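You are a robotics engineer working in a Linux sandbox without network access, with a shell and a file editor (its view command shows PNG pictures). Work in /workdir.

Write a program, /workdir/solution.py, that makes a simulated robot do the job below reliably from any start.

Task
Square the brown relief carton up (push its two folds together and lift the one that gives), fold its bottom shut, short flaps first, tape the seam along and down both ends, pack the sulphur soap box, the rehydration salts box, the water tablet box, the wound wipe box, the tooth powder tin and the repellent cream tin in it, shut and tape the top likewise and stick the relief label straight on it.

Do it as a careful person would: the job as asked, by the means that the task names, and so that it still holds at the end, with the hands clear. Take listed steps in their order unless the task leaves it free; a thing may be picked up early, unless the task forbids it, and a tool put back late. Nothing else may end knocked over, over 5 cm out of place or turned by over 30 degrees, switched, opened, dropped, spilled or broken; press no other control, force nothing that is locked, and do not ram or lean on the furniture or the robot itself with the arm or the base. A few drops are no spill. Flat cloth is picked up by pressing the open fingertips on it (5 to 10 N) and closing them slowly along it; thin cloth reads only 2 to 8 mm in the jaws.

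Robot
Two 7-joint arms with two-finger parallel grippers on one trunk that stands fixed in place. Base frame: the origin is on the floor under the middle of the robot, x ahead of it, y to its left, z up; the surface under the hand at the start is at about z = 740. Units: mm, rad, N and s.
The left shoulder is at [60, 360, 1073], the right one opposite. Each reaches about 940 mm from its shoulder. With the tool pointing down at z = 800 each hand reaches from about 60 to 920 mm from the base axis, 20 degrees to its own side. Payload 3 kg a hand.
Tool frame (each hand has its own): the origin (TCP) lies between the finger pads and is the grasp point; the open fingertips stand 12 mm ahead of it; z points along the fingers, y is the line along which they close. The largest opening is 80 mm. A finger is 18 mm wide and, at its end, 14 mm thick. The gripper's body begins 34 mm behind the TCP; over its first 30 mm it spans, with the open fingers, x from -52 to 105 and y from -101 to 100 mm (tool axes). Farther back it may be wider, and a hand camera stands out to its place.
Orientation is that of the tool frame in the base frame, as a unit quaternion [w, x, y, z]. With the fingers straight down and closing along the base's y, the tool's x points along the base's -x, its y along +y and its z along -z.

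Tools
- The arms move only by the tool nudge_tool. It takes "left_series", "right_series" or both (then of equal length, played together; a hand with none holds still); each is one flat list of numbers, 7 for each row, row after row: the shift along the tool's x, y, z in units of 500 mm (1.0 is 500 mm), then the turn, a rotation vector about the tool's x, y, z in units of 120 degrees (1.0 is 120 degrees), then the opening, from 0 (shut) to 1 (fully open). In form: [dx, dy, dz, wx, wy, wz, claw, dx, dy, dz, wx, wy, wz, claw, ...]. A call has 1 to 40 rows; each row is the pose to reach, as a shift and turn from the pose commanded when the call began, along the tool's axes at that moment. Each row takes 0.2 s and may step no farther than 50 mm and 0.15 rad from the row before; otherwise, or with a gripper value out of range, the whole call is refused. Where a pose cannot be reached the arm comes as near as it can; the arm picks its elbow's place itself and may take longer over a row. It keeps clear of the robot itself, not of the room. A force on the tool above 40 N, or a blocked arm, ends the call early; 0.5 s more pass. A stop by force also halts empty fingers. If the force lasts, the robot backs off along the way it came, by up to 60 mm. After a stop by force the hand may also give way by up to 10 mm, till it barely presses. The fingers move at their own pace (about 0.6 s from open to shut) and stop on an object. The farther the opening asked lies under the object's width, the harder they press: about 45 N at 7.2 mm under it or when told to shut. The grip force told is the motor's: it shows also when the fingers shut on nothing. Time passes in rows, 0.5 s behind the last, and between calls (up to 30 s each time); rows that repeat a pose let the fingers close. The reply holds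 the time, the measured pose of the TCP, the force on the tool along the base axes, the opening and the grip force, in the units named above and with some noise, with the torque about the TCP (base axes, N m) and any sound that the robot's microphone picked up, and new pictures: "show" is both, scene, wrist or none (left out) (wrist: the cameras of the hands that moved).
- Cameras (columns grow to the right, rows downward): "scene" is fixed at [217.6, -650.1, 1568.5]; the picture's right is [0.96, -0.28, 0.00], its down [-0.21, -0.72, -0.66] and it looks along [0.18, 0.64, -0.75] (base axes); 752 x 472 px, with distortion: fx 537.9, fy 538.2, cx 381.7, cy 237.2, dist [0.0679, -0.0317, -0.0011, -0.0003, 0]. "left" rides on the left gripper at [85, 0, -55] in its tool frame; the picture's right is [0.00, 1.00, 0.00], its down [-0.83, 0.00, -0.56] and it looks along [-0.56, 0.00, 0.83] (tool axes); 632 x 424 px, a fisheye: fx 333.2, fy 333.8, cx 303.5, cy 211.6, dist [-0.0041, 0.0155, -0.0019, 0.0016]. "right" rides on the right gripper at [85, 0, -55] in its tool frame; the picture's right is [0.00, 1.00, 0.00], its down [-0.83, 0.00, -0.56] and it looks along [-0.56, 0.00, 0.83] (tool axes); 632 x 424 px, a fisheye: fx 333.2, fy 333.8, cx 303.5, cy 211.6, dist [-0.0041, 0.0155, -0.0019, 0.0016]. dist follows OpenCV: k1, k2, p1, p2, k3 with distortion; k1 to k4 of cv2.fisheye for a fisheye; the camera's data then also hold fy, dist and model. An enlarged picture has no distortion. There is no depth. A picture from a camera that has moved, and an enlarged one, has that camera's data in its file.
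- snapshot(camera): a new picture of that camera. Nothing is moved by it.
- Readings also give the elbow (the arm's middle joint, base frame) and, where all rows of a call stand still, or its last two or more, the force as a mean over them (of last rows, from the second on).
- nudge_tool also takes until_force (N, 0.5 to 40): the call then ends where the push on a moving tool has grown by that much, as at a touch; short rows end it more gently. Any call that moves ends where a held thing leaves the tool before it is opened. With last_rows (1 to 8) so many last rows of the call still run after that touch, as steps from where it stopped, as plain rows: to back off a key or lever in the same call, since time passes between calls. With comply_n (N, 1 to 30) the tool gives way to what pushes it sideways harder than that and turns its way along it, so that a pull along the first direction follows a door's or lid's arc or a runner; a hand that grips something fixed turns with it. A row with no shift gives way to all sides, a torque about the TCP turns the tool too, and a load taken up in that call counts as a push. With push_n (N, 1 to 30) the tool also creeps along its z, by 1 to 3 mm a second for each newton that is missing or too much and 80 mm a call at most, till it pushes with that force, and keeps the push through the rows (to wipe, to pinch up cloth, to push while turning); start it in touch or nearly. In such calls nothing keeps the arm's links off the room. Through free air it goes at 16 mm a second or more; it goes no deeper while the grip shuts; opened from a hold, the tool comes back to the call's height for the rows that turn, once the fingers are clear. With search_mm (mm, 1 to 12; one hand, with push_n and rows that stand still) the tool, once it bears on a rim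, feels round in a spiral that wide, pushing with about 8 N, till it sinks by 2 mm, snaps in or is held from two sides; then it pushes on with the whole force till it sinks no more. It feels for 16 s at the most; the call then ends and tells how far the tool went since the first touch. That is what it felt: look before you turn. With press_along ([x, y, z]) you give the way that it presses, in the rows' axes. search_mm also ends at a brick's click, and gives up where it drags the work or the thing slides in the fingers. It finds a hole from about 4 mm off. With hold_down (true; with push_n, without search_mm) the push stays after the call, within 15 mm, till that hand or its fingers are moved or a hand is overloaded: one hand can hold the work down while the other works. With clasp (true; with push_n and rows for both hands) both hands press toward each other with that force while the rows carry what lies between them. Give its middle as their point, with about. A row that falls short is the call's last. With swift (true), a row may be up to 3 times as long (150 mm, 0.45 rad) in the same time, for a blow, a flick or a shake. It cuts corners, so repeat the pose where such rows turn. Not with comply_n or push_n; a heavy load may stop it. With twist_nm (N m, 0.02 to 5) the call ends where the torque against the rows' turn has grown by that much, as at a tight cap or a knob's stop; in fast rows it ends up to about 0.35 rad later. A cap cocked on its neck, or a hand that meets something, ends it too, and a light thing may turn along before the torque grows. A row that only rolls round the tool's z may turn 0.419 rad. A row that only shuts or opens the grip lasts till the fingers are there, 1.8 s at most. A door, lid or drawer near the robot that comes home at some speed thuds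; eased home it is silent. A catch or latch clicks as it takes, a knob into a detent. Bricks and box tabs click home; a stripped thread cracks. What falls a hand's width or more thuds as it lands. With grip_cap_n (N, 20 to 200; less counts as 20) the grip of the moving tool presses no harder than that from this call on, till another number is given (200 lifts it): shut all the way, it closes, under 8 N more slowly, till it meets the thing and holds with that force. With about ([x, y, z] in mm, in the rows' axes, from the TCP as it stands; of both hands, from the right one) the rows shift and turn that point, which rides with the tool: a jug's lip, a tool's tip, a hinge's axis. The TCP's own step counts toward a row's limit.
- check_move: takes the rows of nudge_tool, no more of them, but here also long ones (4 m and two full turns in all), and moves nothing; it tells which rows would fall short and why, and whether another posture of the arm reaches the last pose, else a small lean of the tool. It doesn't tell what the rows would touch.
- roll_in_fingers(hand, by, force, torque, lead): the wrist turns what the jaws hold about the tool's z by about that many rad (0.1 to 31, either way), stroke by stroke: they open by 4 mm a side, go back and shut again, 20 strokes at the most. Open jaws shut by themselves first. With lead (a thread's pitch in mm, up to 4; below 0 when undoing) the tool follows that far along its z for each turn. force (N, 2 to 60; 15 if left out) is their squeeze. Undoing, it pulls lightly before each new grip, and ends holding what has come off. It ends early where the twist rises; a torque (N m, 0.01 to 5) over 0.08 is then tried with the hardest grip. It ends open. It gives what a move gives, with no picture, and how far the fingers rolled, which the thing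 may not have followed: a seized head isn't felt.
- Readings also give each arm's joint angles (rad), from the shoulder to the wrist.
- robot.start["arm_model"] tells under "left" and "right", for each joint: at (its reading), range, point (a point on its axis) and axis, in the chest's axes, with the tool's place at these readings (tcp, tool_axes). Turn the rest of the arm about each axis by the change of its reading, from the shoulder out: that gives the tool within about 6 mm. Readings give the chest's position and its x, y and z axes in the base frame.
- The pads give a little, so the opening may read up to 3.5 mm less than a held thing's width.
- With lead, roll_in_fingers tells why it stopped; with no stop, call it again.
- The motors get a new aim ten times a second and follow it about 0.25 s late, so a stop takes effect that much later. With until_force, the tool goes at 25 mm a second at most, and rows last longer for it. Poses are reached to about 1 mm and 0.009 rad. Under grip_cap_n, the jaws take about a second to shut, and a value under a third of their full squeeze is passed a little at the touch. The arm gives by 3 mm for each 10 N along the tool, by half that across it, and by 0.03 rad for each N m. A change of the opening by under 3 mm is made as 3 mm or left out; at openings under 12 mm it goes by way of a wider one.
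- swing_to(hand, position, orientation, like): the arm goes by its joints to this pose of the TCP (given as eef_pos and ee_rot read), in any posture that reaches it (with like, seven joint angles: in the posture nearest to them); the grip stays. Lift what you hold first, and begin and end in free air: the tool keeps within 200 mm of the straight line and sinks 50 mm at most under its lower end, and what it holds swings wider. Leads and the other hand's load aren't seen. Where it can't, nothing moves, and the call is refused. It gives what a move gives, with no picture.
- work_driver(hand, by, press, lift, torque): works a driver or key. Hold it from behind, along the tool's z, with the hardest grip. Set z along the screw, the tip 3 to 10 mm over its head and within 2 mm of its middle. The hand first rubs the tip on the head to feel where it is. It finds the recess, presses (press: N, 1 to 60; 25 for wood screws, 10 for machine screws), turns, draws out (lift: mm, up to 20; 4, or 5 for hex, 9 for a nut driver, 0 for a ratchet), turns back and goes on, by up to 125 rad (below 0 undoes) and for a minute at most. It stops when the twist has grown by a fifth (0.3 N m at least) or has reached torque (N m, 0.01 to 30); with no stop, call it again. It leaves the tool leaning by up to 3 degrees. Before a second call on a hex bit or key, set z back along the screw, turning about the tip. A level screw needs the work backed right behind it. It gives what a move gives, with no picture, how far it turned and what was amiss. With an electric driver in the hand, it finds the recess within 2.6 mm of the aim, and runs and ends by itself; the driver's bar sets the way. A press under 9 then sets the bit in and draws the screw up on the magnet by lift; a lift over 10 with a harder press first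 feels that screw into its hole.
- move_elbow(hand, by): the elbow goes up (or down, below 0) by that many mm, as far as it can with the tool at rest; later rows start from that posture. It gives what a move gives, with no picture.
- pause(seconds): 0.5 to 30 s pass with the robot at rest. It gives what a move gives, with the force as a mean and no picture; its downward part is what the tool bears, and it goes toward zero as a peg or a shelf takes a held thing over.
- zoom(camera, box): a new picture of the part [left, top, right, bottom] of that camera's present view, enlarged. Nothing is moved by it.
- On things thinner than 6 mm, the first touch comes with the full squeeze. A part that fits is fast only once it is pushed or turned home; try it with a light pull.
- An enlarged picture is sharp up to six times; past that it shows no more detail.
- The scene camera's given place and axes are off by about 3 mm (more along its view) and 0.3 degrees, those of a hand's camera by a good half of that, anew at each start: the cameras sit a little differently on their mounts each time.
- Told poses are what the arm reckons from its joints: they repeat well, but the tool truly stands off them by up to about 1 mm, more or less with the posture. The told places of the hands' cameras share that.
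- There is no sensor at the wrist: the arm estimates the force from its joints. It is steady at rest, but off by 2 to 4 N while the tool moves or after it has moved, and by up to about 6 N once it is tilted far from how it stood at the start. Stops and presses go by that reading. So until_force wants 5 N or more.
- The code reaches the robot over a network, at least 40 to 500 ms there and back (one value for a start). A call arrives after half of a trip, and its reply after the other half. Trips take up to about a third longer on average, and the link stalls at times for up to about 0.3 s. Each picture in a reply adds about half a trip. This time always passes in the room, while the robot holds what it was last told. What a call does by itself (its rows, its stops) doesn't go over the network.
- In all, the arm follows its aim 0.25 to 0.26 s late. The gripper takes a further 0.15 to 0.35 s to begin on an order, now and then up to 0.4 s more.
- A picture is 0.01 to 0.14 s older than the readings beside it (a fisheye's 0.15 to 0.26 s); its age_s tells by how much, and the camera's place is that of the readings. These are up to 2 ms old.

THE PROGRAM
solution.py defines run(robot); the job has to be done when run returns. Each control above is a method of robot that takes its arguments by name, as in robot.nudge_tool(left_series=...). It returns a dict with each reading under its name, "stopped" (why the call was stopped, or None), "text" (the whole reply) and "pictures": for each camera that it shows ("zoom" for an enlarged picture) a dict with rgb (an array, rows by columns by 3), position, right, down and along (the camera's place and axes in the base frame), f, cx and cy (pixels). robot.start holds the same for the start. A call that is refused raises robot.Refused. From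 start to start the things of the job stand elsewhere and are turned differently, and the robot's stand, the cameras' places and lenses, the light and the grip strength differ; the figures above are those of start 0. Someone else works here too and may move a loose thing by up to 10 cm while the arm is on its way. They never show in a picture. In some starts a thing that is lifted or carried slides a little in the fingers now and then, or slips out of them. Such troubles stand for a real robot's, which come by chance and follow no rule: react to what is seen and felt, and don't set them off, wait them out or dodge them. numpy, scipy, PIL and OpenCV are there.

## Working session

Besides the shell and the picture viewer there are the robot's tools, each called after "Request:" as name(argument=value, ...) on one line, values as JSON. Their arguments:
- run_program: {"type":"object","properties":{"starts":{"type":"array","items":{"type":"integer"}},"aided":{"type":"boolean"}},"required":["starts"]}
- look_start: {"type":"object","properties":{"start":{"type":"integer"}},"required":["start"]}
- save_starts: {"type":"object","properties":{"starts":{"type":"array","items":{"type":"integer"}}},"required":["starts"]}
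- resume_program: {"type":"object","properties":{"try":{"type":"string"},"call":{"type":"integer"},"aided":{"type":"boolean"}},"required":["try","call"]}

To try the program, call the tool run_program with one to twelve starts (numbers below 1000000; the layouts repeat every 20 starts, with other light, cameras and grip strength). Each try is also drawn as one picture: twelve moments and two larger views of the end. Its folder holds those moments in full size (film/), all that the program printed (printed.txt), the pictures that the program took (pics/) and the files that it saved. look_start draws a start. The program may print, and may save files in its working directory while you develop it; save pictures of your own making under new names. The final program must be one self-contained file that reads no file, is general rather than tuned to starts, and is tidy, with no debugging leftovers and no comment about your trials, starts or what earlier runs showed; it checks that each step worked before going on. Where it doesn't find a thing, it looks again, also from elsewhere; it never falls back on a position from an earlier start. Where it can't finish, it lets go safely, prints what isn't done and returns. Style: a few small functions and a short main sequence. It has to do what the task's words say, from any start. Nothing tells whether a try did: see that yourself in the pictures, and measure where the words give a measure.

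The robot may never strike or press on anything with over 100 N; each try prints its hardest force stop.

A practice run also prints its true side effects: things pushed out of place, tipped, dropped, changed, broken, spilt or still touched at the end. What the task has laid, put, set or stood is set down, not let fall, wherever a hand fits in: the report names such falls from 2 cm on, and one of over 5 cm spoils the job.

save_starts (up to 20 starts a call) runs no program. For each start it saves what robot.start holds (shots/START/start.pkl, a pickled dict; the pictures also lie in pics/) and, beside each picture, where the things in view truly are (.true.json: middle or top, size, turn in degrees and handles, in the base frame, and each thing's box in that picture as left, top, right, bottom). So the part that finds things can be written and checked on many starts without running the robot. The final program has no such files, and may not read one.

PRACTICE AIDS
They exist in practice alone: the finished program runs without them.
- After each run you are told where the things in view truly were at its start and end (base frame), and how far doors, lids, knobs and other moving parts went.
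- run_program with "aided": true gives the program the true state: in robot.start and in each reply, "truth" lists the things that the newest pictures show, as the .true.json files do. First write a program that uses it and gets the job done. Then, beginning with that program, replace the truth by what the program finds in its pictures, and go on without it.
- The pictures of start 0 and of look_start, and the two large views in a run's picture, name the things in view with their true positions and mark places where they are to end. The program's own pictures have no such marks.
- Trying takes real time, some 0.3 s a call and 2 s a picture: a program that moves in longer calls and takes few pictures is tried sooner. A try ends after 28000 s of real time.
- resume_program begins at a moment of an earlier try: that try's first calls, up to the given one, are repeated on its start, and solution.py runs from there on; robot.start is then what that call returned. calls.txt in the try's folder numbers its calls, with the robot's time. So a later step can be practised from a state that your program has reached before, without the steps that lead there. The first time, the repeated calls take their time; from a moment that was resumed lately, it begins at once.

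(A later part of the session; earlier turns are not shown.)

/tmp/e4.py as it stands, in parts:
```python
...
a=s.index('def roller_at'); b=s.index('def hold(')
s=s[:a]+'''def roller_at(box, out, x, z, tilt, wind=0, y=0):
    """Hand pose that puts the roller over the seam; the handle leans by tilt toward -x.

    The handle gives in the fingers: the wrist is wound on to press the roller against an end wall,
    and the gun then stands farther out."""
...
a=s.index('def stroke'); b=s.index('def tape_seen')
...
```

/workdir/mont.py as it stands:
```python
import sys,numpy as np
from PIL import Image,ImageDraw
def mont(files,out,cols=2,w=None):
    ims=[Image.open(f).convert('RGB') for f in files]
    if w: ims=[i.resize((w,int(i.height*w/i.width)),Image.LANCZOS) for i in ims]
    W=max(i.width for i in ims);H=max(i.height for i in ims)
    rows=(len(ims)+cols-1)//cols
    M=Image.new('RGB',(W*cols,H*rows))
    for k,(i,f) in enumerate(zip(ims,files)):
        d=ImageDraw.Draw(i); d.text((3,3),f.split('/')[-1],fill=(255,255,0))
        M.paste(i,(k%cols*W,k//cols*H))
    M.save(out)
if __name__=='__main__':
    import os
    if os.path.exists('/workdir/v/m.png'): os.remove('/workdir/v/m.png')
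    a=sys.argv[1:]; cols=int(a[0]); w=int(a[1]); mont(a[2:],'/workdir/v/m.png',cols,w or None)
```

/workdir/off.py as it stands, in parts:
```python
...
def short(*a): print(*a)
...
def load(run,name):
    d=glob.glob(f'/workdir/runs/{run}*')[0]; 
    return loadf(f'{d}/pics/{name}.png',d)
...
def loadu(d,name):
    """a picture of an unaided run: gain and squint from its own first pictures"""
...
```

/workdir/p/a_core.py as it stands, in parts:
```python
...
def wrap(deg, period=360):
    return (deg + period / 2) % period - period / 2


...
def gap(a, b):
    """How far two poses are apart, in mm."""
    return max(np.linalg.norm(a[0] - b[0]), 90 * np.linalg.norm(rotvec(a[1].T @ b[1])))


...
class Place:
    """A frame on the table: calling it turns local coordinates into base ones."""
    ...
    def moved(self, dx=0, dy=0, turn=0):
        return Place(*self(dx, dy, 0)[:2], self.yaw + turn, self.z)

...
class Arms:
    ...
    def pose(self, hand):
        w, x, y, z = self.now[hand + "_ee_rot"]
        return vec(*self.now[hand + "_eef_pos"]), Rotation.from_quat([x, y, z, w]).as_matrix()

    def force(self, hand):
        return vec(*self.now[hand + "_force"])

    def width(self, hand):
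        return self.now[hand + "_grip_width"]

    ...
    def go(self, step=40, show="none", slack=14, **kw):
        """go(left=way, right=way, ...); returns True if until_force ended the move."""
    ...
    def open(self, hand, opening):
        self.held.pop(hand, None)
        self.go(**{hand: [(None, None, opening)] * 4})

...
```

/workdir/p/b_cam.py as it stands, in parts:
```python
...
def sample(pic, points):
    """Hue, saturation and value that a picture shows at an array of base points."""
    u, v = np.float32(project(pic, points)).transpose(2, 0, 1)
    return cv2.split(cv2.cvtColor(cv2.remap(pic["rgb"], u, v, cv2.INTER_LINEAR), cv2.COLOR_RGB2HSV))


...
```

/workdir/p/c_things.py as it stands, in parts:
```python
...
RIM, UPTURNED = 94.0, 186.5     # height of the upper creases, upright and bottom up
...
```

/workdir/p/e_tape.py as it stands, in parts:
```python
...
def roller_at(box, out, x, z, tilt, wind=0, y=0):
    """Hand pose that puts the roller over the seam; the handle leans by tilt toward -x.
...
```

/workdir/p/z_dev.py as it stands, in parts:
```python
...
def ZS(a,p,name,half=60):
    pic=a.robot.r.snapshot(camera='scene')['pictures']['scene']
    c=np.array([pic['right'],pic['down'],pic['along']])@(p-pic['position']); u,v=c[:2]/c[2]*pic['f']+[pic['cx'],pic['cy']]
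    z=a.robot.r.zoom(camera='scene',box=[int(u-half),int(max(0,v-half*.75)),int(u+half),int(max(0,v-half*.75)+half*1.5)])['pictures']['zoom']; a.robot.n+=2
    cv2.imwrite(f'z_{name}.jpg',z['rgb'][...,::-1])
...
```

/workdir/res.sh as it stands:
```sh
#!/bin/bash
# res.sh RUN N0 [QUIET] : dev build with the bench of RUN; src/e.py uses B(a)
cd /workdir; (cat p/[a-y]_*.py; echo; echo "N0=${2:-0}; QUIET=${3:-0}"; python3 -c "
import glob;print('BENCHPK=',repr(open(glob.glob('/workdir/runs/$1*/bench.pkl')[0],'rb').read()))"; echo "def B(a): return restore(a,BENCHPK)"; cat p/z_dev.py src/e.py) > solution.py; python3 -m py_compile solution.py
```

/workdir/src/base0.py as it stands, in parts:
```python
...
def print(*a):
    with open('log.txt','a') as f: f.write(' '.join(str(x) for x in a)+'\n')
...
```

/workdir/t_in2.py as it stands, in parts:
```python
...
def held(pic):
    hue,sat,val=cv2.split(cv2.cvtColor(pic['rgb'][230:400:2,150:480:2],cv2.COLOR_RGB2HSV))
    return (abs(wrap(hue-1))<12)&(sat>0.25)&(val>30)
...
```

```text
truly, parts that move: brown relief carton left wall turns from 90 (shut) to 0 (open) degrees: 2 at the start, 2 to 134.7 on the way, 90.1 at the end; brown relief carton left top flap turns from 90 (shut) to 0 (open) degrees: 0 at the start, 0 to 102.8 on the way, 89.9 at the end; brown relief carton left bottom flap turns from 90 (shut) to 0 (open) degrees: 0 at the start, 0 to 146 on the way, 89.8 at the end; brown relief carton front top flap turns from 90 (shut) to 0 (open) degrees: 0 at the start, -99.6 to 90.8 on the way, 90.2 at the end; brown relief carton front bottom flap turns from 90 (shut) to 0 (open) degrees: 0 at the start, -0.4 to 90.3 on the way, 90 at the end; brown relief carton back wall turns from 90 (shut) to 0 (open) degrees: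 178 at the start, 45.3 to 178 on the way, 89.9 at the end; brown relief carton back bottom flap turns from 90 (shut) to 0 (open) degrees: 0 at the start, 0 to 90.3 on the way, 90 at the end; brown relief carton right bottom flap turns from 90 (shut) to 0 (open) degrees: -0 at the start, -0 to 146.2 on the way, 89.8 at the end
Trying again: the tape does not lie as it should

start 206: the program ran to its end; ended at 1014 s after 410 calls; force stops 0; side effects: none; picture: runs/151_start206/film.png
truly, at the start (base frame, mm): brown relief carton middle [471.0, -220.0, 742.0], turned -70.0 degrees; sulphur soap box middle [389.0, 59.0, 754.0], turned 168.0 degrees; brown relief carton inside top [434.0, -234.0, 838.0], turned -70.0 degrees; rehydration salts box middle [509.0, 73.0, 756.0], turned 154.0 degrees; water tablet box middle [388.0, 179.0, 752.0], turned -61.0 degrees; wound wipe box middle [517.0, -34.0, 755.0], turned 74.0 degrees; tooth powder tin middle [718.0, 177.0, 757.0], turned 107.0 degrees; repellent cream tin middle [639.0, 122.0, 754.0], turned -61.0 degrees; relief label middle [639.0, 7.0, 815.0], turned -103.0 degrees; brown relief carton left bottom flap middle [381.0, -237.0, 749.0], turned to 0.0 degrees (shut 90.0, open 0.0); brown relief carton front bottom flap middle [383.0, -252.0, 742.0], turned to 0.0 degrees (shut 90.0, open 0.0); brown relief carton back bottom flap middle [447.0, -431.0, 752.0], turned to 0.0 degrees (shut 90.0, open 0.0); brown relief carton left wall middle [466.0, -206.0, 749.0], turned to 2.0 degrees (shut 90.0, open 0.0); brown relief carton back wall middle [535.0, -399.0, 752.0], turned to 178.0 degrees (shut 90.0, open 0.0); brown relief carton right bottom flap middle [456.0, -444.0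, 745.0], turned to -0.0 degrees (shut 90.0, open 0.0); brown relief carton left top flap middle [551.0, -176.0, 749.0], turned to 0.0 degrees (shut 90.0, open 0.0)
truly, at the end (base frame, mm): brown relief carton middle [486.0, -176.0, 787.0], turned -24.0 degrees; relief label middle [467.0, -223.0, 835.0], turned -114.0 degrees; brown relief carton back top flap middle [425.0, -308.0, 833.0], turned to 89.9 degrees (shut 90.0, open 0.0); brown relief carton left top flap middle [388.0, -239.0, 829.0], turned to 89.9 degrees (shut 90.0, open 0.0); brown relief carton front top flap middle [467.0, -220.0, 833.0], turned to 90.1 degrees (shut 90.0, open 0.0); brown relief carton right top flap middle [505.0, -289.0, 829.0], turned to 89.9 degrees (shut 90.0, open 0.0)
truly, parts that move: brown relief carton left bottom flap turns from 90 (shut) to 0 (open) degrees: 0 at the start, 0 to 146.5 on the way, 89.8 at the end; brown relief carton front bottom flap turns from 90 (shut) to 0 (open) degrees: 0 at the start, -0.2 to 90.3 on the way, 90 at the end; brown relief carton back bottom flap turns from 90 (shut) to 0 (open) degrees: 0 at the start, 0 to 90.2 on the way, 90 at the end; brown relief carton left wall turns from 90 (shut) to 0 (open) degrees: 2 at the start, 2 to 135 on the way, 90.6 at the end; brown relief carton back wall turns from 90 (shut) to 0 (open) degrees: 178 at the start, 45 to 178 on the way, 89.4 at the end; brown relief carton right bottom flap turns from 90 (shut) to 0 (open) degrees: -0 at the start, -0 to 146.2 on the way, 89.8 at the end; brown relief carton left top flap turns from 90 (shut) to 0 (open) degrees: 0 at the start, 0 to 96.6 on the way, 89.9 at the end; brown relief carton back top flap turns from 90 (shut) to 0 (open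) degrees: 0 at the start, -98.3 to 90.2 on the way, 89.9 at the end

start 304: the program ran to its end; ended at 1026 s after 377 calls; force stops 0; side effects: none; picture: runs/151_start304/film.png
truly, at the start (base frame, mm): brown relief carton middle [419.0, -103.0, 742.0], turned -78.0 degrees; sulphur soap box middle [507.0, 180.0, 754.0], turned 135.0 degrees; brown relief carton inside top [380.0, -111.0, 838.0], turned -78.0 degrees; rehydration salts box middle [381.0, 215.0, 756.0], turned 175.0 degrees; water tablet box middle [541.0, 299.0, 752.0], turned 54.0 degrees; wound wipe box middle [458.0, 77.0, 755.0], turned 129.0 degrees; tooth powder tin middle [673.0, 247.0, 757.0], turned -121.0 degrees; repellent cream tin middle [759.0, 245.0, 754.0], turned -87.0 degrees; relief label middle [639.0, 122.0, 815.0], turned -83.0 degrees; brown relief carton back top flap middle [549.0, -270.0, 752.0], turned to 0.0 degrees (shut 90.0, open 0.0); brown relief carton back wall middle [457.0, -289.0, 752.0], turned to 178.0 degrees (shut 90.0, open 0.0); brown relief carton front top flap middle [511.0, -84.0, 742.0], turned to 0.0 degrees (shut 90.0, open 0.0); brown relief carton left top flap middle [504.0, -70.0, 749.0], turned to 0.0 degrees (shut 90.0, open 0.0); brown relief carton back bottom flap middle [365.0, -308.0, 752.0], turned to 0.0 degrees (shut 90.0, open 0.0); brown relief carton left wall middle [416.0, -88.0, 749.0], turned to 2.0 degrees (shut 90.0, open 0.0); red tape gun middle [579.0, -460.0, 769.0], turned -22.0 degrees
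truly, at the end (base frame, mm): brown relief carton middle [523.0, -118.0, 787.0], turned -23.0 degrees; relief label middle [509.0, -167.0, 835.0], turned -113.0 degrees; brown relief carton back top flap middle [466.0, -253.0, 833.0], turned to 89.9 degrees (shut 90.0, open 0.0); brown relief carton left top flap middle [426.0, -183.0, 829.0], turned to 89.9 degrees (shut 90.0, open 0.0); brown relief carton front top flap middle [504.0, -163.0, 833.0], turned to 90.1 degrees (shut 90.0, open 0.0); brown relief carton right top flap middle [544.0, -232.0, 829.0], turned to 89.9 degrees (shut 90.0, open 0.0)
truly, parts that move: brown relief carton back top flap turns from 90 (shut) to 0 (open) degrees: 0 at the start, -99.4 to 90.3 on the way, 89.9 at the end; brown relief carton back wall turns from 90 (shut) to 0 (open) degrees: 178 at the start, 45 to 178 on the way, 90 at the end; brown relief carton front top flap turns from 90 (shut) to 0 (open) degrees: 0 at the start, -98.9 to 90.7 on the way, 90.1 at the end; brown relief carton left top flap turns from 90 (shut) to 0 (open) degrees: 0 at the start, 0 to 102.2 on the way, 89.9 at the end; brown relief carton back bottom flap turns from 90 (shut) to 0 (open) degrees: 0 at the start, 0 to 90.3 on the way, 90 at the end; brown relief carton left wall turns from 90 (shut) to 0 (open) degrees: 2 at the start, 2 to 135 on the way, 90 at the end; brown relief carton right bottom flap turns from 90 (shut) to 0 (open) degrees: -0 at the start, -0 to 145.6 on the way, 89.8 at the end; brown relief carton right wall turns from 90 (shut) to 0 (open) degrees: 2 at the start, 2 to 91.3 on the way, 90 at the end

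start 277: the program ran to its end; ended at 1085 s after 445 calls; force stops 0; side effects: none; picture: runs/151_start277/film.png
truly, at the start (base frame, mm): brown relief carton middle [387.0, -175.0, 742.0], turned -90.0 degrees; sulphur soap box middle [297.0, 211.0, 754.0], turned -5.0 degrees; brown relief carton inside top [347.0, -175.0, 838.0], turned -90.0 degrees; rehydration salts box middle [501.0, 220.0, 756.0], turned -17.0 degrees; water tablet box middle [307.0, 50.0, 752.0], turned -115.0 degrees; wound wipe box middle [411.0, 142.0, 755.0], turned 71.0 degrees; tooth powder tin middle [292.0, 140.0, 757.0], turned -169.0 degrees; repellent cream tin middle [548.0, 134.0, 754.0], turned -90.0 degrees; relief label middle [516.0, 16.0, 815.0], turned -90.0 degrees; brown relief carton left top flap middle [477.0, -160.0, 749.0], turned to 0.0 degrees (shut 90.0, open 0.0); brown relief carton front top flap middle [480.0, -175.0, 742.0], turned to 0.0 degrees (shut 90.0, open 0.0); brown relief carton left wall middle [387.0, -160.0, 749.0], turned to 2.0 degrees (shut 90.0, open 0.0); label feeder middle [544.0, 16.0, 777.0], turned -90.0 degrees; brown relief carton back top flap middle [480.0, -365.0, 752.0], turned to 0.0 degrees (shut 90.0, open 0.0); carton leaflet middle [757.0, -280.0, 873.0], turned -90.0 degrees; brown relief carton right top flap middle [476.0, -380.0, 745.0], turned to -0.0 degrees (shut 90.0, open 0.0)
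truly, at the end (base frame, mm): brown relief carton middle [486.0, -176.0, 787.0], turned -22.0 degrees; relief label middle [476.0, -226.0, 835.0], turned -113.0 degrees; brown relief carton back top flap middle [430.0, -310.0, 833.0], turned to 90.0 degrees (shut 90.0, open 0.0); brown relief carton left top flap middle [390.0, -242.0, 829.0], turned to 89.9 degrees (shut 90.0, open 0.0); brown relief carton front top flap middle [468.0, -221.0, 833.0], turned to 90.2 degrees (shut 90.0, open 0.0); brown relief carton right top flap middle [508.0, -289.0, 829.0], turned to 89.9 degrees (shut 90.0, open 0.0)
truly, parts that move: brown relief carton left top flap turns from 90 (shut) to 0 (open) degrees: 0 at the start, 0 to 101.4 on the way, 89.9 at the end; brown relief carton front top flap turns from 90 (shut) to 0 (open) degrees: 0 at the start, -98.4 to 90.8 on the way, 90.2 at the end; brown relief carton left wall turns from 90 (shut) to 0 (open) degrees: 2 at the start, 2 to 135 on the way, 90.6 at the end; brown relief carton back top flap turns from 90 (shut) to 0 (open) degrees: 0 at the start, -99 to 90.2 on the way, 90 at the end; brown relief carton right top flap turns from 90 (shut) to 0 (open) degrees: -0 at the start, -0 to 102.3 on the way, 89.9 at the end; brown relief carton back wall turns from 90 (shut) to 0 (open) degrees: 178 at the start, 45 to 178 on the way, 89.4 at the end; brown relief carton right wall turns from 90 (shut) to 0 (open) degrees: 2 at the start, 2 to 135 on the way, 90.6 at the end; brown relief carton back bottom flap turns from 90 (shut) to 0 (open) degrees: 0 at the start, 0 to 90.3 on the way, 90 at the end

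start 235: the program ran to its end; ended at 3792 s after 1812 calls; force stops 0; side effects: relief gun on the floor; picture: runs/151_start235/film.png
truly, at the start (base frame, mm): brown relief carton middle [530.0, -264.0, 742.0], turned -79.0 degrees; sulphur soap box middle [396.0, -104.0, 754.0], turned -109.0 degrees; brown relief carton inside top [491.0, -271.0, 838.0], turned -79.0 degrees; rehydration salts box middle [766.0, 114.0, 756.0], turned 64.0 degrees; water tablet box middle [514.0, 139.0, 752.0], turned -55.0 degrees; wound wipe box middle [490.0, -61.0, 755.0], turned -99.0 degrees; tooth powder tin middle [489.0, 224.0, 757.0], turned -6.0 degrees; repellent cream tin middle [605.0, 232.0, 754.0], turned 2.0 degrees; relief label middle [626.0, -37.0, 815.0], turned -90.0 degrees; brown relief carton left bottom flap middle [439.0, -265.0, 749.0], turned to 0.0 degrees (shut 90.0, open 0.0); brown relief carton back bottom flap middle [473.0, -468.0, 752.0], turned to 0.0 degrees (shut 90.0, open 0.0); brown relief carton front bottom flap middle [438.0, -281.0, 742.0], turned to 0.0 degrees (shut 90.0, open 0.0); brown relief carton left wall middle [527.0, -249.0, 749.0], turned to 2.0 degrees (shut 90.0, open 0.0); brown relief carton back wall middle [565.0, -450.0, 752.0], turned to 178.0 degrees (shut 90.0, open 0.0); label feeder middle [654.0, -36.0, 777.0], turned -90.0 degrees; brown relief carton right bottom flap middle [479.0, -482.0, 745.0], turned to -0.0 degrees (shut 90.0, open 0.0)
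truly, at the end (base frame, mm): brown relief carton middle [407.0, -200.0, 881.0], turned -146.0 degrees; sulphur soap box middle [374.0, -21.0, 754.0], turned -90.0 degrees; brown relief carton inside top [461.0, -280.0, 921.0], turned -146.0 degrees; rehydration salts box middle [766.0, 114.0, 756.0], turned 64.0 degrees; water tablet box middle [514.0, 139.0, 752.0], turned -55.0 degrees; wound wipe box middle [464.0, 68.0, 755.0], turned 180.0 degrees; tooth powder tin middle [489.0, 224.0, 757.0], turned -6.0 degrees; repellent cream tin middle [605.0, 232.0, 754.0], turned 2.0 degrees; relief label middle [626.0, -37.0, 815.0], turned -90.0 degrees; yellow hanger peg middle [457.0, 637.0, 789.0], turned -90.0 degrees; yellow hanger peg middle [413.0, 637.0, 789.0], turned -90.0 degrees; yellow hanger peg middle [501.0, 637.0, 789.0], turned -90.0 degrees; yellow hanger peg middle [545.0, 637.0, 789.0], turned -90.0 degrees; yellow hanger peg middle [589.0, 637.0, 789.0], turned -90.0 degrees; pink hanger peg middle [501.0, 727.0, 789.0], turned -90.0 degrees; yellow hanger peg middle [633.0, 637.0, 789.0], turned -90.0 degrees
truly, parts that move: brown relief carton left bottom flap turns from 90 (shut) to 0 (open) degrees: 0 at the start, 0 to 146.7 on the way, 90 at the end; brown relief carton back bottom flap turns from 90 (shut) to 0 (open) degrees: 0 at the start, 0 to 90.3 on the way, 90.2 at the end; brown relief carton front bottom flap turns from 90 (shut) to 0 (open) degrees: 0 at the start, 0 to 90.3 on the way, 90.2 at the end; brown relief carton left wall turns from 90 (shut) to 0 (open) degrees: 2 at the start, 2 to 134.9 on the way, 90.8 at the end; brown relief carton back wall turns from 90 (shut) to 0 (open) degrees: 178 at the start, 45.1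 to 178 on the way, 89.2 at the end; brown relief carton right bottom flap turns from 90 (shut) to 0 (open) degrees: -0 at the start, -0 to 146.1 on the way, 90 at the end; brown relief carton right wall turns from 90 (shut) to 0 (open) degrees: 2 at the start, 2 to 134.9 on the way, 90.8 at the end; brown relief carton back top flap turns from 90 (shut) to 0 (open) degrees: 0 at the start, 0 to 0.1 on the way, 0.1 at the end
Trying again: the tape gun fell and could not be laid flat again
Trying again: the tape gun fell and could not be laid flat again
Trying again: the tape gun fell and could not be laid flat again
Trying again: the tape gun fell and could not be laid flat again
Trying again: the tape gun fell and could not be laid flat again
Trying again: the tape gun fell and could not be laid flat again
Trying again: the tape gun fell and could not be laid flat again

start 242: the program ran to its end; ended at 1096 s after 452 calls; force stops 0; side effects: none; picture: runs/151_start242/film.png
truly, at the start (base frame, mm): brown relief carton middle [474.0, -234.0, 742.0], turned -77.0 degrees; sulphur soap box middle [457.0, 142.0, 754.0], turned 134.0 degrees; brown relief carton inside top [435.0, -243.0, 838.0], turned -77.0 degrees; rehydration salts box middle [481.0, 11.0, 756.0], turned -164.0 degrees; water tablet box middle [581.0, 120.0, 752.0], turned 178.0 degrees; wound wipe box middle [442.0, -72.0, 755.0], turned -174.0 degrees; tooth powder tin middle [666.0, 91.0, 757.0], turned -93.0 degrees; repellent cream tin middle [728.0, 169.0, 754.0], turned -162.0 degrees; relief label middle [655.0, -24.0, 815.0], turned -92.0 degrees; brown relief carton back wall middle [516.0, -420.0, 752.0], turned to 178.0 degrees (shut 90.0, open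 0.0); brown relief carton back bottom flap middle [424.0, -440.0, 752.0], turned to 0.0 degrees (shut 90.0, open 0.0); brown relief carton back top flap middle [607.0, -399.0, 752.0], turned to 0.0 degrees (shut 90.0, open 0.0); brown relief carton right bottom flap middle [431.0, -454.0, 745.0], turned to -0.0 degrees (shut 90.0, open 0.0); brown relief carton left wall middle [471.0, -220.0, 749.0], turned to 2.0 degrees (shut 90.0, open 0.0); label feeder middle [683.0, -25.0, 777.0], turned -92.0 degrees; brown relief carton front bottom flap middle [382.0, -255.0, 742.0], turned to 0.0 degrees (shut 90.0, open 0.0)
truly, at the end (base frame, mm): brown relief carton middle [530.0, -162.0, 787.0], turned -23.0 degrees; relief label middle [510.0, -209.0, 835.0], turned -112.0 degrees; brown relief carton back top flap middle [472.0, -295.0, 833.0], turned to 89.9 degrees (shut 90.0, open 0.0); brown relief carton left top flap middle [433.0, -227.0, 829.0], turned to 89.9 degrees (shut 90.0, open 0.0); brown relief carton front top flap middle [511.0, -206.0, 833.0], turned to 90.2 degrees (shut 90.0, open 0.0); brown relief carton right top flap middle [551.0, -275.0, 829.0], turned to 89.9 degrees (shut 90.0, open 0.0)
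truly, parts that move: brown relief carton back wall turns from 90 (shut) to 0 (open) degrees: 178 at the start, 45 to 178 on the way, 89.5 at the end; brown relief carton back bottom flap turns from 90 (shut) to 0 (open) degrees: 0 at the start, 0 to 90.3 on the way, 90 at the end; brown relief carton back top flap turns from 90 (shut) to 0 (open) degrees: 0 at the start, -99.5 to 90.3 on the way, 89.9 at the end; brown relief carton right bottom flap turns from 90 (shut) to 0 (open) degrees: -0 at the start, -0 to 146.2 on the way, 89.8 at the end; brown relief carton left wall turns from 90 (shut) to 0 (open) degrees: 2 at the start, 2 to 135 on the way, 90.6 at the end; brown relief carton front bottom flap turns from 90 (shut) to 0 (open) degrees: 0 at the start, -0.3 to 90.3 on the way, 90 at the end; brown relief carton left bottom flap turns from 90 (shut) to 0 (open) degrees: 0 at the start, 0 to 146.9 on the way, 89.8 at the end; brown relief carton left top flap turns from 90 (shut) to 0 (open) degrees: 0 at the start, 0 to 101.1 on the way, 89.9 at the end
```

```bash
cd /workdir; for s in 213 276; do cut -c1-150 runs/151_start$s/short.txt | head -14; done; for s in 241 243 250; do echo "## $s"; grep -E "left the|RETRY|fallen|tape \[|> (drag|turn_gun|stroke)" runs/151_start$s/short.txt | grep -v TEXT | sed -E 's/ q\[[^]]*\]//' | cut -c1-140; done
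```

```text
  cal left 0.981 [-1. 11.] [0.33 0.35 0.36]
  cal right 0.999 [0. 2.] [0.85 0.86 0.87]
  fit@8 carton (500,-119,9.7)  0.96 | C[499,-118,742] y-80 t0 I[460,-125,838] kw 178
  fit@8 gun (540,-510,-15.8)  0.95 | 
  fit@8 relief label (628,99,9.3)  0.97 | [628,98,815] y-81 t0
  fit@8 soap (725,308,31.6)  0.52 | [387,60,754] y-27 t0
  fit@8 salts (698,79,155.1)  0.00 | [722,308,756] y33 t0
  fit@12 salts (748,-58,148.3)  0.00 | [722,308,756] y33 t0
  fit@16 salts (685,48,123.6)  0.00 | [722,308,756] y33 t0
  fit@20 salts (707,78,-10.7)  0.00 | [722,308,756] y33 t0
TROUBLE 20 a thing was nowhere to be seen ['__init__:720', 'find_things:743', 'search:642']
  cal left 0.993 [6. 2.] [0.36 0.38 0.4 ]
  cal right 0.998 [4. 1.] [0.76 0.77 0.79]
  fit@8 carton (645,-76,-5.0)  0.96 | I[604,-72,838]
  fit@8 gun (580,-497,2.1)  0.95 | 
  fit@8 relief label (666,117,0.0)  0.95 | [666,116,815] y-90 t0
  fit@8 soap (535,99,169.0)  0.81 | [534,99,754] y-11 t0
  fit@8 salts (736,85,161.3)  0.00 | [445,315,756] y152 t0
  fit@12 salts (809,-59,144.8)  0.00 | [445,315,756] y152 t0
  fit@16 salts (736,-0,120.3)  0.00 | [445,315,756] y152 t0
  fit@20 salts (743,106,-3.6)  0.00 | [445,315,756] y152 t0
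TROUBLE 20 a thing was nowhere to be seen ['__init__:720', 'find_things:743', 'search:642']
## 241
> stroke @114
  tape [0.  0.1 0.7]
RETRY 144 the tape does not lie as it should ['tape_shut:1244']
> stroke @182
183[452] r[371,-610,1001] F[-1,-1,1] w0.0 in row 5 (right hand): the held thing left the tool; the commanded pose is now the measured one
  fallen@199 [438, -718, 37, 29, 3, 358] 11129 | [416,-747,769] y40 t0
  fallen@211 [439, -718, 39, 27, 0, 357] 10113 | [416,-747,769] y40 t0
  tape [0.  0.  0.7]
RETRY 214 the tape does not lie as it should ['tape_shut:1244']
> stroke @252
  tape [1. 1. 1.]
> stroke @457
  tape [1. 1. 1.]
## 243
> stroke @115
  tape [1. 1. 1.]
261[758] l[630,252,1009] F[1,-1,2] in row 7 (left hand): the held thing left the tool; the commanded pose is now the measured one
> stroke @350
351[1030] r[374,-594,1000] F[-2,0,-1] w0.0 in row 5 (right hand): the held thing left the tool; the commanded pose is now the measured one
  fallen@367 [423, -617, 9, 26, 1, 358] 11543 | [388,-631,769] y10 t0
  tape [0.   0.05 0.  ]
RETRY 370 the tape does not lie as it should ['tape_shut:1244']
> stroke @408
  tape [1. 1. 1.]
## 250
> stroke @130
  tape [1. 1. 1.]
> stroke @344
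346[870]S r[501,-554,993] F[3,1,-3] w0.0 (right hand): the held thing left the tool; the commanded pose is now the measured one
  fallen@362 [520, -591, 348, 28, 1, 360] 11663 | 
  tape [0.   0.07 0.  ]
RETRY 365 the tape does not lie as it should ['tape_shut:1244']
> stroke @403
  tape [1. 1. 1.]
```

```bash
cd /workdir; for s in 41 235; do echo "## $s"; grep -E "edges|left the|RETRY|fallen|tape \[|> (drag|turn_gun|stroke|take_gun|recover)|fit.* gun|blocked|limit|thud" runs/151_start$s/short.txt | grep -v "TEXT..'stopped" | sed -E 's/; the commanded.*one//' | cut -c1-170 | head -32; done
```

```text
## 41
  fit@8 gun (430,-584,6.9)  0.95 | 
edges 220.0 -860.0 408.0 686.0 open (390,-245,0.0) park (420,-755,0.0) spot (460,-260,33.0) worth 65
  fit@12 gun (430,-586,6.8)  0.97 | [428,-589,769] y7 t0
> take_gun @12
  fit@16 gun (430,-586,6.8)  0.96 | [428,-589,769] y7 t0
  fit@20 gun (428,-587,7.4)  0.88 | [428,-589,769] y7 t0
  fit@32 gun (422,-754,0.2)  0.95 | [419,-757,769] y0 t0
> take_gun @101
  fit@105 gun (422,-754,0.2)  0.96 | 
  fit@109 gun (419,-755,0.6)  0.88 | [419,-757,769] y0 t0
> stroke @114
116[329]S r[538,-475,1042] F[1,0,-2] w0.0 q[-0.8,0.2,0.5,1.9,0.2,1.6,0.5] (right hand): the held thing left the tool
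   116 TEXT ['heard: thud', 'stopped (right hand): the held thing left the tool']
> recover_gun @117
  fallen@132 [739, -481, 325, 31, -4, 181] 6450 | 
  fallen@144 [737, -482, 324, 27, -1, 174] 6235 | 
> drag_gun @144
  fallen@162 [629, -580, 324, 29, -2, 177] 6010 | [603,-554,767] y-37 t176
> drag_gun @162
  fallen@180 [526, -684, 325, 29, -2, 176] 5415 | [498,-656,767] y-37 t176
> turn_gun @180
  fallen@205 [592, -569, 5, 53, 47, 273] 7534 | [571,-571,827] y6 t90
  fallen@217 [589, -570, 5, 50, 48, 271] 11295 | [571,-571,827] y6 t90
> turn_gun @217
  fallen@242 [571, -595, 327, 27, 2, 0] 12184 | 
  fallen@254 [571, -595, 327, 26, 1, -1] 11911 | [535,-583,769] y-32 t0
  tape [0.   0.02 0.  ]
RETRY 257 the tape does not lie as it should ['tape_shut:1244']
> take_gun @282
  fit@286 gun (537,-581,-32.6)  0.96 | 
  fit@290 gun (536,-579,-31.5)  0.87 | [535,-583,769] y-32 t0
292[718] r[493,-574,804] F[0,1,1] q[-0.4,0.4,-0.0,2.6,0.3,-0.2,-0.1] in row 5 (right hand): the arm was blocked (forearm on something outside)
## 235
  fit@8 gun (572,-686,149.9)  0.52 | 
  fit@12 gun (605,-689,-18.2)  0.95 | [602,-691,769] y-18 t0
edges 320.0 -964.0 304.0 806.0 open (435,-312,0.0) park (520,-822,0.0) spot (460,-277,33.0) worth 15
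  fit@66 gun (605,-690,-18.5)  0.95 | [602,-691,769] y-18 t0
> take_gun @66
  fit@70 gun (606,-690,-18.2)  0.95 | [602,-691,769] y-18 t0
  fit@74 gun (606,-691,-18.4)  0.88 | [602,-691,769] y-18 t0
  fit@86 gun (519,-822,-0.1)  0.95 | [517,-825,769] y0 t0
> take_gun @155
  fit@159 gun (519,-822,0.1)  0.95 | 
  fit@163 gun (520,-823,0.2)  0.88 | [517,-825,769] y0 t0
> stroke @168
183[459] r[232,-428,1035] F[-6,0,-2] w0.0 q[-0.9,-0.2,0.0,2.6,0.4,2.1,-1.0] in row 4 (right hand): the held thing left the tool
   184 TEXT ['heard: thud']
> recover_gun @184
  fallen@199 [810, -24, 180, 51, -32, 216] 0 | 
  fallen@211 [-262, -1034, 36, 220, 0, 0] 0 | 
  fallen@223 [394, 228, 218, 81, -31, 116] 358 | 
  fallen@235 [642, -193, 391, 191, -273, 213] 0 | 
  fallen@247 [-262, -1034, 36, 220, 0, 0] 0 | 
  fallen@259 [424, 199, 224, 140, -45, 92] 339 | 
  fallen@271 [843, -216, 192, 240, 0, 107] 0 | 
  fallen@283 [-262, -1034, 36, 220, 0, 0] 0 | 
  fallen@295 [404, 245, 219, 80, -35, 113] 385 | 
  fallen@307 [862, -114, 327, 193, -154, 251] 0 | 
  fallen@319 [-262, -1034, 36, 220, 0, 0] 0 | 
  fallen@331 [393, 182, 222, 114, -33, 114] 369 | 
  fallen@343 [765, -147, 381, 96, 34, -174] 0 | 
  fallen@355 [-262, -1034, 36, 220, 0, 0] 0 | 
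RETRY 355 the tape gun fell and could not be laid flat again ['tape_shut:1240', 'use_gun:1128', 'recover_gun:1091']
> take_gun @380
  fit@384 gun (261,-387,-106.1)  0.04 | 
```

```bash
cd /workdir; sed -n '/> stroke @168/,/recover_gun/p' runs/151_start235/log.txt | cut -c1-170; echo; sed -n '/> stroke @114/,/RETRY/p' runs/151_start241/log.txt | cut -c1-170; echo;  sed -n '/> take_gun @282/,/RETRY/p' runs/151_start41/log.txt | cut -c1-150; python3 mont.py 1 1600 runs/151_start241/tape_144.jpg; cp v/m.png v/m1.png; python3 mont.py 3 532 runs/151_start213/pics/008_left.png runs/151_start276/pics/008_left.png runs/151_start41/pics/$(ls runs/151_start41/pics | grep scene.png | tail -1)
```

```text
> stroke @168
169[421] r[472,-628,1001] F[-1,1,-7] w21.9 q[-1.0,-0.2,0.4,2.5,0.5,0.6,-1.0] 
170[425]S r[569,-431,1184] F[-4,-1,-6] w21.9 q[-0.9,0.5,0.6,1.4,0.6,2.2,0.9] 
171[428] r[601,-180,1066] F[-5,0,-7] w21.6 q[-0.5,0.6,0.7,1.7,0.7,1.7,1.0] 
172[432] r[592,-186,1104] F[-3,-1,-6] w23.1 q[-0.6,0.5,0.6,1.7,0.8,1.8,1.2] 
     rep [-3.4  0.9 -6. ] 23.1 22.4
173[435] r[557,-209,1133] F[-5,0,-5] w21.9 q[-0.7,0.3,0.7,1.8,0.8,1.8,0.9] 
     rep [-3.8  2.7 -5.2] 21.9 23.1
174[438] r[521,-234,1132] F[-4,0,6] w21.9 q[-0.7,0.2,0.6,1.9,0.8,1.9,0.8] 
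   174 TEXT ['heard: rip, rip']
     rep [-3.9  2.2  5.9] 21.9 22.8
175[440] l[336,-153,1035] F[2,-2,-2] q[0.6,0.0,0.5,2.2,-0.7,0.6,1.4] 
176[443] r[430,-296,1132] F[-3,-2,4] w21.9 q[-0.8,-0.1,0.5,2.2,0.8,2.1,0.6] 
   176 TEXT ['heard: rip, rip']
     rep [-3.   0.1  3.8] 21.9 23.4
177[446] l[506,-201,975] F[1,1,0] q[0.5,0.5,0.4,1.8,-0.3,0.6,0.1] 
178[447] l[506,-201,943] F[2,0,-1] q[0.6,0.5,0.4,1.8,-0.3,0.5,0.1] 
179[450] l[507,-203,943] F[2,1,13] q[0.6,0.5,0.4,1.8,-0.3,0.5,0.1] 
180[452] r[393,-320,1131] F[-2,0,2] w21.9 q[-0.8,-0.1,0.5,2.3,0.7,2.1,0.5] 
   180 TEXT ['heard: rip']
     rep [-1.7  1.2  2.5] 21.9 22.8
  z 3.8 11.4 22.8
181[455] r[248,-417,1062] F[-5,0,-4] w21.9 q[-0.9,-0.2,0.1,2.6,0.5,2.1,-0.8] 
182[458] r[231,-429,1035] F[-7,-4,-6] w21.9 q[-0.9,-0.2,0.0,2.6,0.4,2.1,-0.8] 
     rep [-7.7  0.8 -5.7] 21.9 23.6
183[459] r[232,-428,1035] F[-6,0,-2] w0.0 q[-0.9,-0.2,0.0,2.6,0.4,2.1,-1.0] in row 4 (right hand): the held thing left the tool; the commanded pose is now the measured on
   183 TEXT ['heard: snap']
184[461] r[232,-428,1035] F[-6,0,-1] q[-0.9,-0.2,0.0,2.6,0.4,2.1,-1.0] 
   184 TEXT ['heard: thud']
> recover_gun @184

> stroke @114
115[317] r[376,-609,1000] F[0,0,-3] w21.7 q[-0.7,-0.4,0.0,2.8,0.4,0.6,-1.0] 
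116[321]S r[573,-410,1184] F[0,1,-7] w21.7 q[-0.8,0.5,0.6,1.4,0.6,2.2,1.0] 
117[325] r[598,-158,1067] F[0,2,-5] w21.7 q[-0.5,0.6,0.7,1.7,0.7,1.7,1.0] 
118[328] r[591,-163,1105] F[3,4,-8] w22.4 q[-0.5,0.5,0.7,1.7,0.8,1.7,1.1] 
     rep [ 4.6  2.  -7.5] 22.4 42.9
119[331] r[555,-187,1131] F[1,3,-5] w21.7 q[-0.6,0.3,0.7,1.8,0.8,1.8,0.9] 
     rep [ 2.3  2.2 -5.2] 21.7 42.3
120[334] r[519,-214,1126] F[0,4,4] w21.7 q[-0.7,0.2,0.7,1.9,0.9,1.9,0.8] 
     rep [1.7 3.1 4.1] 21.7 42.9
121[336] l[336,-134,1035] F[0,1,0] q[0.6,-0.0,0.6,2.3,-0.7,0.6,1.3] 
122[339] r[430,-277,1126] F[1,4,6] w21.7 q[-0.8,-0.1,0.6,2.2,0.8,2.0,0.6] 
     rep [3.1 2.5 5.6] 21.7 43.4
123[341] l[506,-181,976] F[-1,7,1] q[0.5,0.4,0.4,1.9,-0.2,0.5,0.0] 
124[343] l[506,-182,945] F[-1,2,3] q[0.6,0.5,0.3,1.9,-0.2,0.5,0.1] 
125[345] l[506,-182,942] F[-1,3,13] q[0.6,0.5,0.3,1.9,-0.3,0.4,0.1] 
126[347] r[393,-302,1127] F[0,3,4] w21.7 q[-0.8,-0.2,0.5,2.3,0.8,2.1,0.5] 
     rep [2.1 2.5 3.6] 21.7 42.3
  z -0.2 6.1 42.3
127[350] r[253,-399,1059] F[0,0,-5] w21.7 q[-0.9,-0.2,0.1,2.6,0.5,2.1,-0.8] 
128[353] r[235,-410,1034] F[-4,-1,-5] w21.7 q[-0.9,-0.2,0.1,2.7,0.4,2.0,-0.8] 
   128 TEXT ['heard: rip']
     rep [-3.6  1.6 -5.4] 21.7 42.7
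129[355] r[234,-411,998] F[-6,-5,-5] w22.0 q[-0.9,-0.1,0.1,2.7,0.4,1.9,-1.0] 
     rep [-7.3 -0.5 -5.3] 22.0 43.2
130[356] r[248,-401,1014] F[0,0,-9] w22.0 q[-0.9,-0.1,0.1,2.7,0.5,2.0,-0.8] 
     rep [ 0.2  0.5 -9.1] 22.0 43.0
131[358] r[260,-393,1028] F[-1,1,-8] w22.0 q[-0.8,-0.2,0.1,2.7,0.5,2.0,-0.6] 
     rep [-0.4  1.1 -7.9] 22.0 42.8
132[359] r[270,-386,1038] F[-2,2,-6] w22.0 q[-0.9,-0.2,0.2,2.6,0.5,2.0,-0.5] 
     rep [-0.4  2.2 -6.3] 22.0 43.2
133[360] r[279,-380,1046] F[-2,1,-6] w22.0 q[-0.9,-0.2,0.2,2.6,0.6,2.0,-0.4] 
     rep [-0.8  2.2 -6.1] 22.0 42.9
134[361] r[286,-375,1051] F[-3,0,-6] w22.0 q[-0.9,-0.2,0.2,2.6,0.6,2.0,-0.4] 
   134 TEXT ['heard: snap']
     rep [-2.9  1.7 -6.3] 22.0 43.4
135[364] r[305,-362,1143] F[1,1,-8] w22.0 q[-0.9,-0.4,0.3,2.4,0.6,2.2,0.1] 
136[366] l[392,-55,1057] F[1,0,-1] q[0.5,-0.2,0.4,2.4,0.2,0.5,-0.2] 
137[368] r[495,-546,1012] F[-1,1,-6] w21.7 q[-0.8,0.6,0.3,1.6,0.4,2.2,0.5] 
138[372] r[370,-606,813] F[1,-2,-2] w21.7 q[-0.7,0.2,0.1,2.7,1.5,0.1,-2.0] 
139[374] r[369,-771,812] F[0,-2,-3] w21.3 q[-0.8,0.4,-0.1,2.4,0.9,0.3,-1.7] 
140[376] r[368,-770,795] F[-1,0,0] w21.3 q[-0.9,0.4,-0.0,2.3,1.0,0.3,-1.8] in row 5 (right hand): the force on the tool changed by as much as was asked; the commanded pos
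141[378] r[368,-770,796] F[0,-1,1] q[-0.9,0.4,-0.0,2.3,1.0,0.3,-1.8] 
142[380] r[369,-769,920] F[2,0,1] q[-0.7,0.1,-0.2,2.4,0.6,0.5,-1.4] 
143[383] l[573,-43,1167] F[0,1,1] q[0.4,0.2,0.2,1.6,0.3,1.2,-1.3] r[341,-471,1166] F[0,-1,0] q[-0.4,-0.8,-0.1,2.5,0.2,1.5,-1.8] 
144[384] l[573,-43,1168] F[0,1,1] q[0.4,0.2,0.2,1.6,0.3,1.2,-1.3] r[341,-471,1166] F[0,-1,0] q[-0.4,-0.8,-0.1,2.5,0.2,1.5,-1.8] 
  fit@144 carton (466,-260,34.5) [0, 53, 110, 53, 109] 0.97 | C[411,-181,881] y-146 t90 I[465,-261,921] fbf 54 kbf 52 kw 90 lbf 90 lw 90 rbf 90 rw 90
  tails,centre [32, 26, -37.9, 36.4]
  tape [0.  0.1 0.7]
RETRY 144 the tape does not lie as it should ['tape_shut:1244']

> take_gun @282
283[705] r[456,-481,1228] F[0,1,1] q[0.0,-0.4,-0.3,2.1,0.1,1.5,-1.9] 
284[708]S r[499,-565,1057] F[1,1,1] q[-0.3,-0.1,-0.1,2.2,-0.0,1.1,0.0] 
285[709] r[499,-564,1057] F[0,0,1] q[-0.3,-0.1,-0.1,2.2,-0.0,1.1,0.0] 
286[710] r[499,-564,1057] F[0,1,1] q[-0.3,-0.1,-0.1,2.2,-0.0,1.1,0.0] 
  fit@286 gun (537,-581,-32.6)  0.96 | 
287[711] r[499,-564,1057] F[0,1,1] q[-0.3,-0.1,-0.1,2.2,-0.0,1.1,0.0] 
288[713]S r[489,-573,1009] F[1,-1,1] q[0.0,-0.3,-0.5,2.6,-0.3,0.5,0.4] 
289[715] r[489,-572,841] F[1,0,2] q[-0.2,0.2,-0.2,2.6,0.3,-0.0,-0.1] 
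290[716] r[489,-573,840] F[1,0,1] q[-0.2,0.2,-0.2,2.6,0.3,-0.0,-0.1] 
  fit@290 gun (536,-579,-31.5)  0.87 | [535,-583,769] y-32 t0
291[717] r[489,-573,815] F[2,1,0] q[-0.3,0.3,-0.0,2.6,0.3,-0.1,-0.1] 
292[718] r[493,-574,804] F[0,1,1] q[-0.4,0.4,-0.0,2.6,0.3,-0.2,-0.1] in row 5 (right hand): the arm was blocked (forearm on something outside); the co
   292 TEXT ['the right forearm leant on something, up to 42 N', 'hardest press of base, trunk or arm so far: 35 N']
RETRY 292 stopped in row 5 (right hand): the arm was blocked (forearm on something outside); the commanded pose is now the measured one ['tape_shut:12
```

View /workdir/v/m.png

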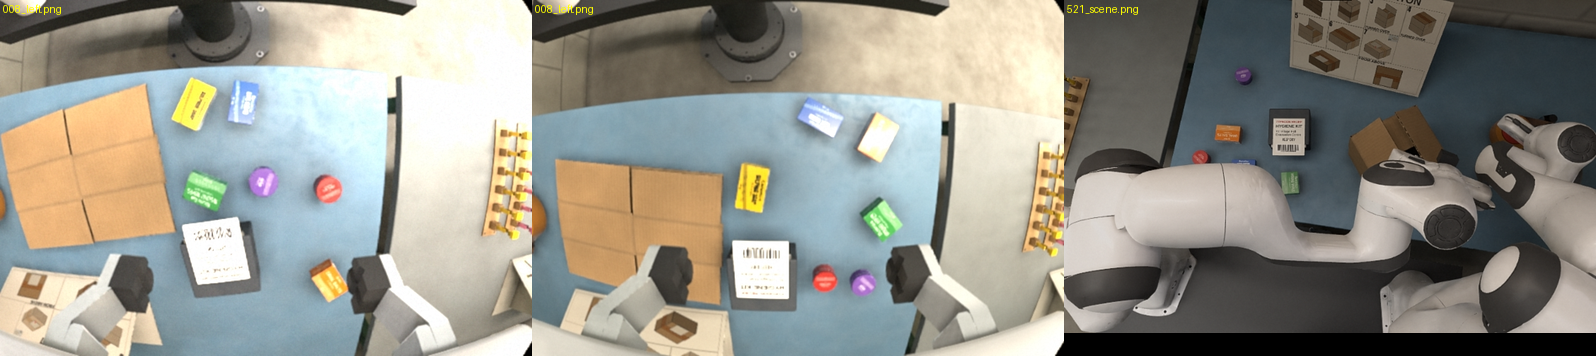

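View /workdir/v/m1.png

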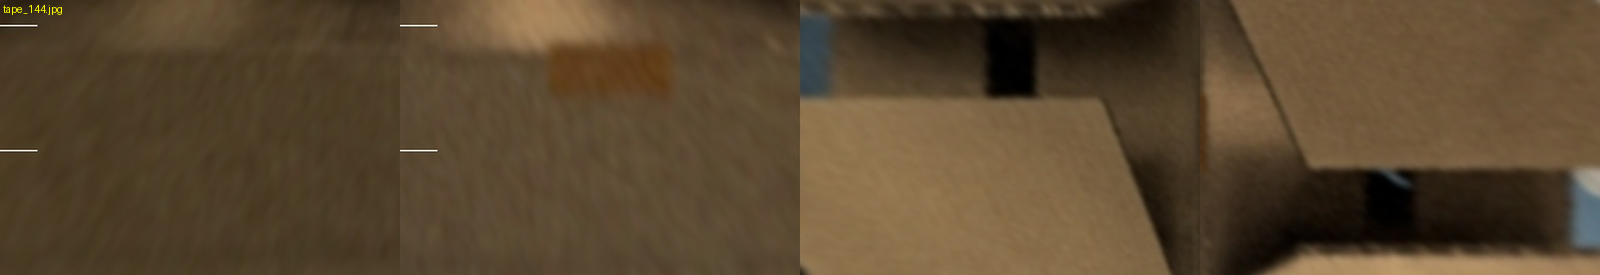

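```bash
cd /workdir; cat > t_clip.py <<'E'
exec(open('off.py').read())
for s,ns in ((213,('008','011')),(276,('008','011'))):
    d=f'runs/151_start{s}'
    tr={t['name']:t for t in json.load(open(f'shots/{s}/pics/000_scene.true.json')) } if 0 else None
    pos={213:{'salts':(722,308,32),'soap':(387,60,28),'card':(500,-119,12),'red':(534,289,34)},276:{'salts':(445,315,32),'soap':(534,99,28),'card':(644,-76,12),'red':(714,231,34)}}[s]
    for n in ('004',)+ns:
        p=loadu(d,n+'_left'); raw=dict(p,rgb=np.float32(Image.open(f'{d}/pics/{n}_left.png').convert('RGB')))
        for k,(x,y,z) in pos.items():
            pts=np.array([[(x+a,y+b,740+z) for a in range(-16,17,2)] for b in range(-16,17,2)],float)
            h,sa,v=sample(p,pts); rgb=cv2.cvtColor(cv2.merge(sample(raw,pts)),cv2.COLOR_HSV2RGB).reshape(-1,3)
            print(s,n,k,'hue',np.percentile(wrap(h),[10,50,90]).round(),'sat',np.percentile(sa,[10,50,90]).round(2),'val',np.median(v).round(),'rgb',np.median(rgb,0).round())
E
python3 t_clip.py
cat > src/e.py <<'E'
def main(a):
    b=B(a); box=Place(461,-280,34).moved(0,5); top=UPTURNED+3; out=3.8; wind=11.4
    a.held['right']=21.9
    def move(*way, step=6): a.go(right=[roller_at(box, out, x, top + z, *rest) for x, z, *rest in way], step=step); short('F',a.force('right')@box.R,a.width('right'))
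    short(gap(a.pose('right'),roller_at(box,out,-124,top-11,62)))
    ZS(a,box(-160,0,top),'0',70)
    for w in (4,8,11.4):
        move((-124,-11,62,-w)); ZS(a,box(-160,0,top),f'w{w}',70)
    for z in (-20,-33,-46):
        move((-124,z,62,-wind)); ZS(a,box(-160,0,top),f'z{-z}',70)
E
./res.sh 151_start235 182 0; grep -B12 "> take_gun @155" runs/151_start235/short.txt | grep fit | tail -1
```

```text
213 004 salts hue [0. 0. 0.] sat [0. 0. 0.] val 0.0 rgb [0. 0. 0.]
213 004 soap hue [57. 65. 66.] sat [0.52 0.64 0.68] val 89.0 rgb [254. 253.  89.]
213 004 card hue [34. 34. 35.] sat [0.43 0.43 0.44] val 82.0 rgb [247. 188. 128.]
213 004 red hue [ 2.  7. 17.] sat [0.23 0.42 0.51] val 83.0 rgb [253. 146. 131.]
213 008 salts hue [44. 50. 64.] sat [0.39 0.54 0.7 ] val 83.0 rgb [253. 213. 106.]
213 008 soap hue [53. 65. 66.] sat [0.49 0.57 0.65] val 88.0 rgb [254. 251.  95.]
213 008 card hue [35. 35. 36.] sat [0.43 0.43 0.43] val 79.0 rgb [239. 183. 124.]
213 008 red hue [-1.  7. 13.] sat [0.25 0.41 0.53] val 83.0 rgb [252. 147. 134.]
213 011 salts hue [42. 47. 58.] sat [0.4  0.57 0.7 ] val 83.0 rgb [253. 205. 100.]
213 011 soap hue [52. 61. 65.] sat [0.66 0.73 0.79] val 83.0 rgb [253. 241.  57.]
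213 011 card hue [34. 35. 35.] sat [0.43 0.43 0.44] val 76.0 rgb [229. 175. 119.]
213 011 red hue [ 0.  5. 10.] sat [0.34 0.5  0.62] val 83.0 rgb [252. 124. 113.]
276 004 salts hue [-158. -153.  108.] sat [0.06 0.09 0.1 ] val 102.0 rgb [255. 255. 254.]
276 004 soap hue [49. 55. 64.] sat [0.61 0.71 0.76] val 90.0 rgb [250. 224.  63.]
276 004 card hue [34. 34. 34.] sat [0.44 0.44 0.45] val 79.0 rgb [216. 165. 109.]
276 004 red hue [0. 0. 0.] sat [0. 0. 0.] val 0.0 rgb [0. 0. 0.]
276 008 salts hue [-159. -153.  116.] sat [0.05 0.09 0.09] val 102.0 rgb [255. 255. 254.]
276 008 soap hue [48. 49. 57.] sat [0.72 0.78 0.81] val 83.0 rgb [232. 191.  45.]
276 008 card hue [34. 34. 80.] sat [0.05 0.44 0.45] val 76.0 rgb [208. 160. 105.]
276 008 red hue [-0.  5.  7.] sat [0.43 0.57 0.7 ] val 91.0 rgb [252. 109.  97.]
276 011 salts hue [ 52.  69. 103.] sat [0.07 0.28 0.42] val 96.0 rgb [255. 252. 173.]
276 011 soap hue [49. 51. 58.] sat [0.75 0.83 0.86] val 85.0 rgb [238. 197.  36.]
276 011 card hue [34. 34. 34.] sat [0.44 0.44 0.44] val 82.0 rgb [226. 173. 115.]
276 011 red hue [-0.  5.  7.] sat [0.43 0.58 0.72] val 91.0 rgb [251. 107.  93.]
  fit@155 carton (463,-280,34.2) [-1, 96, 95, 99, 94] 0.84 | C[408,-200,881] y-146 t90 I[462,-281,921] fbf 90 kbf 90 kw 89 lbf 90 rbf 90 rw 91
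```

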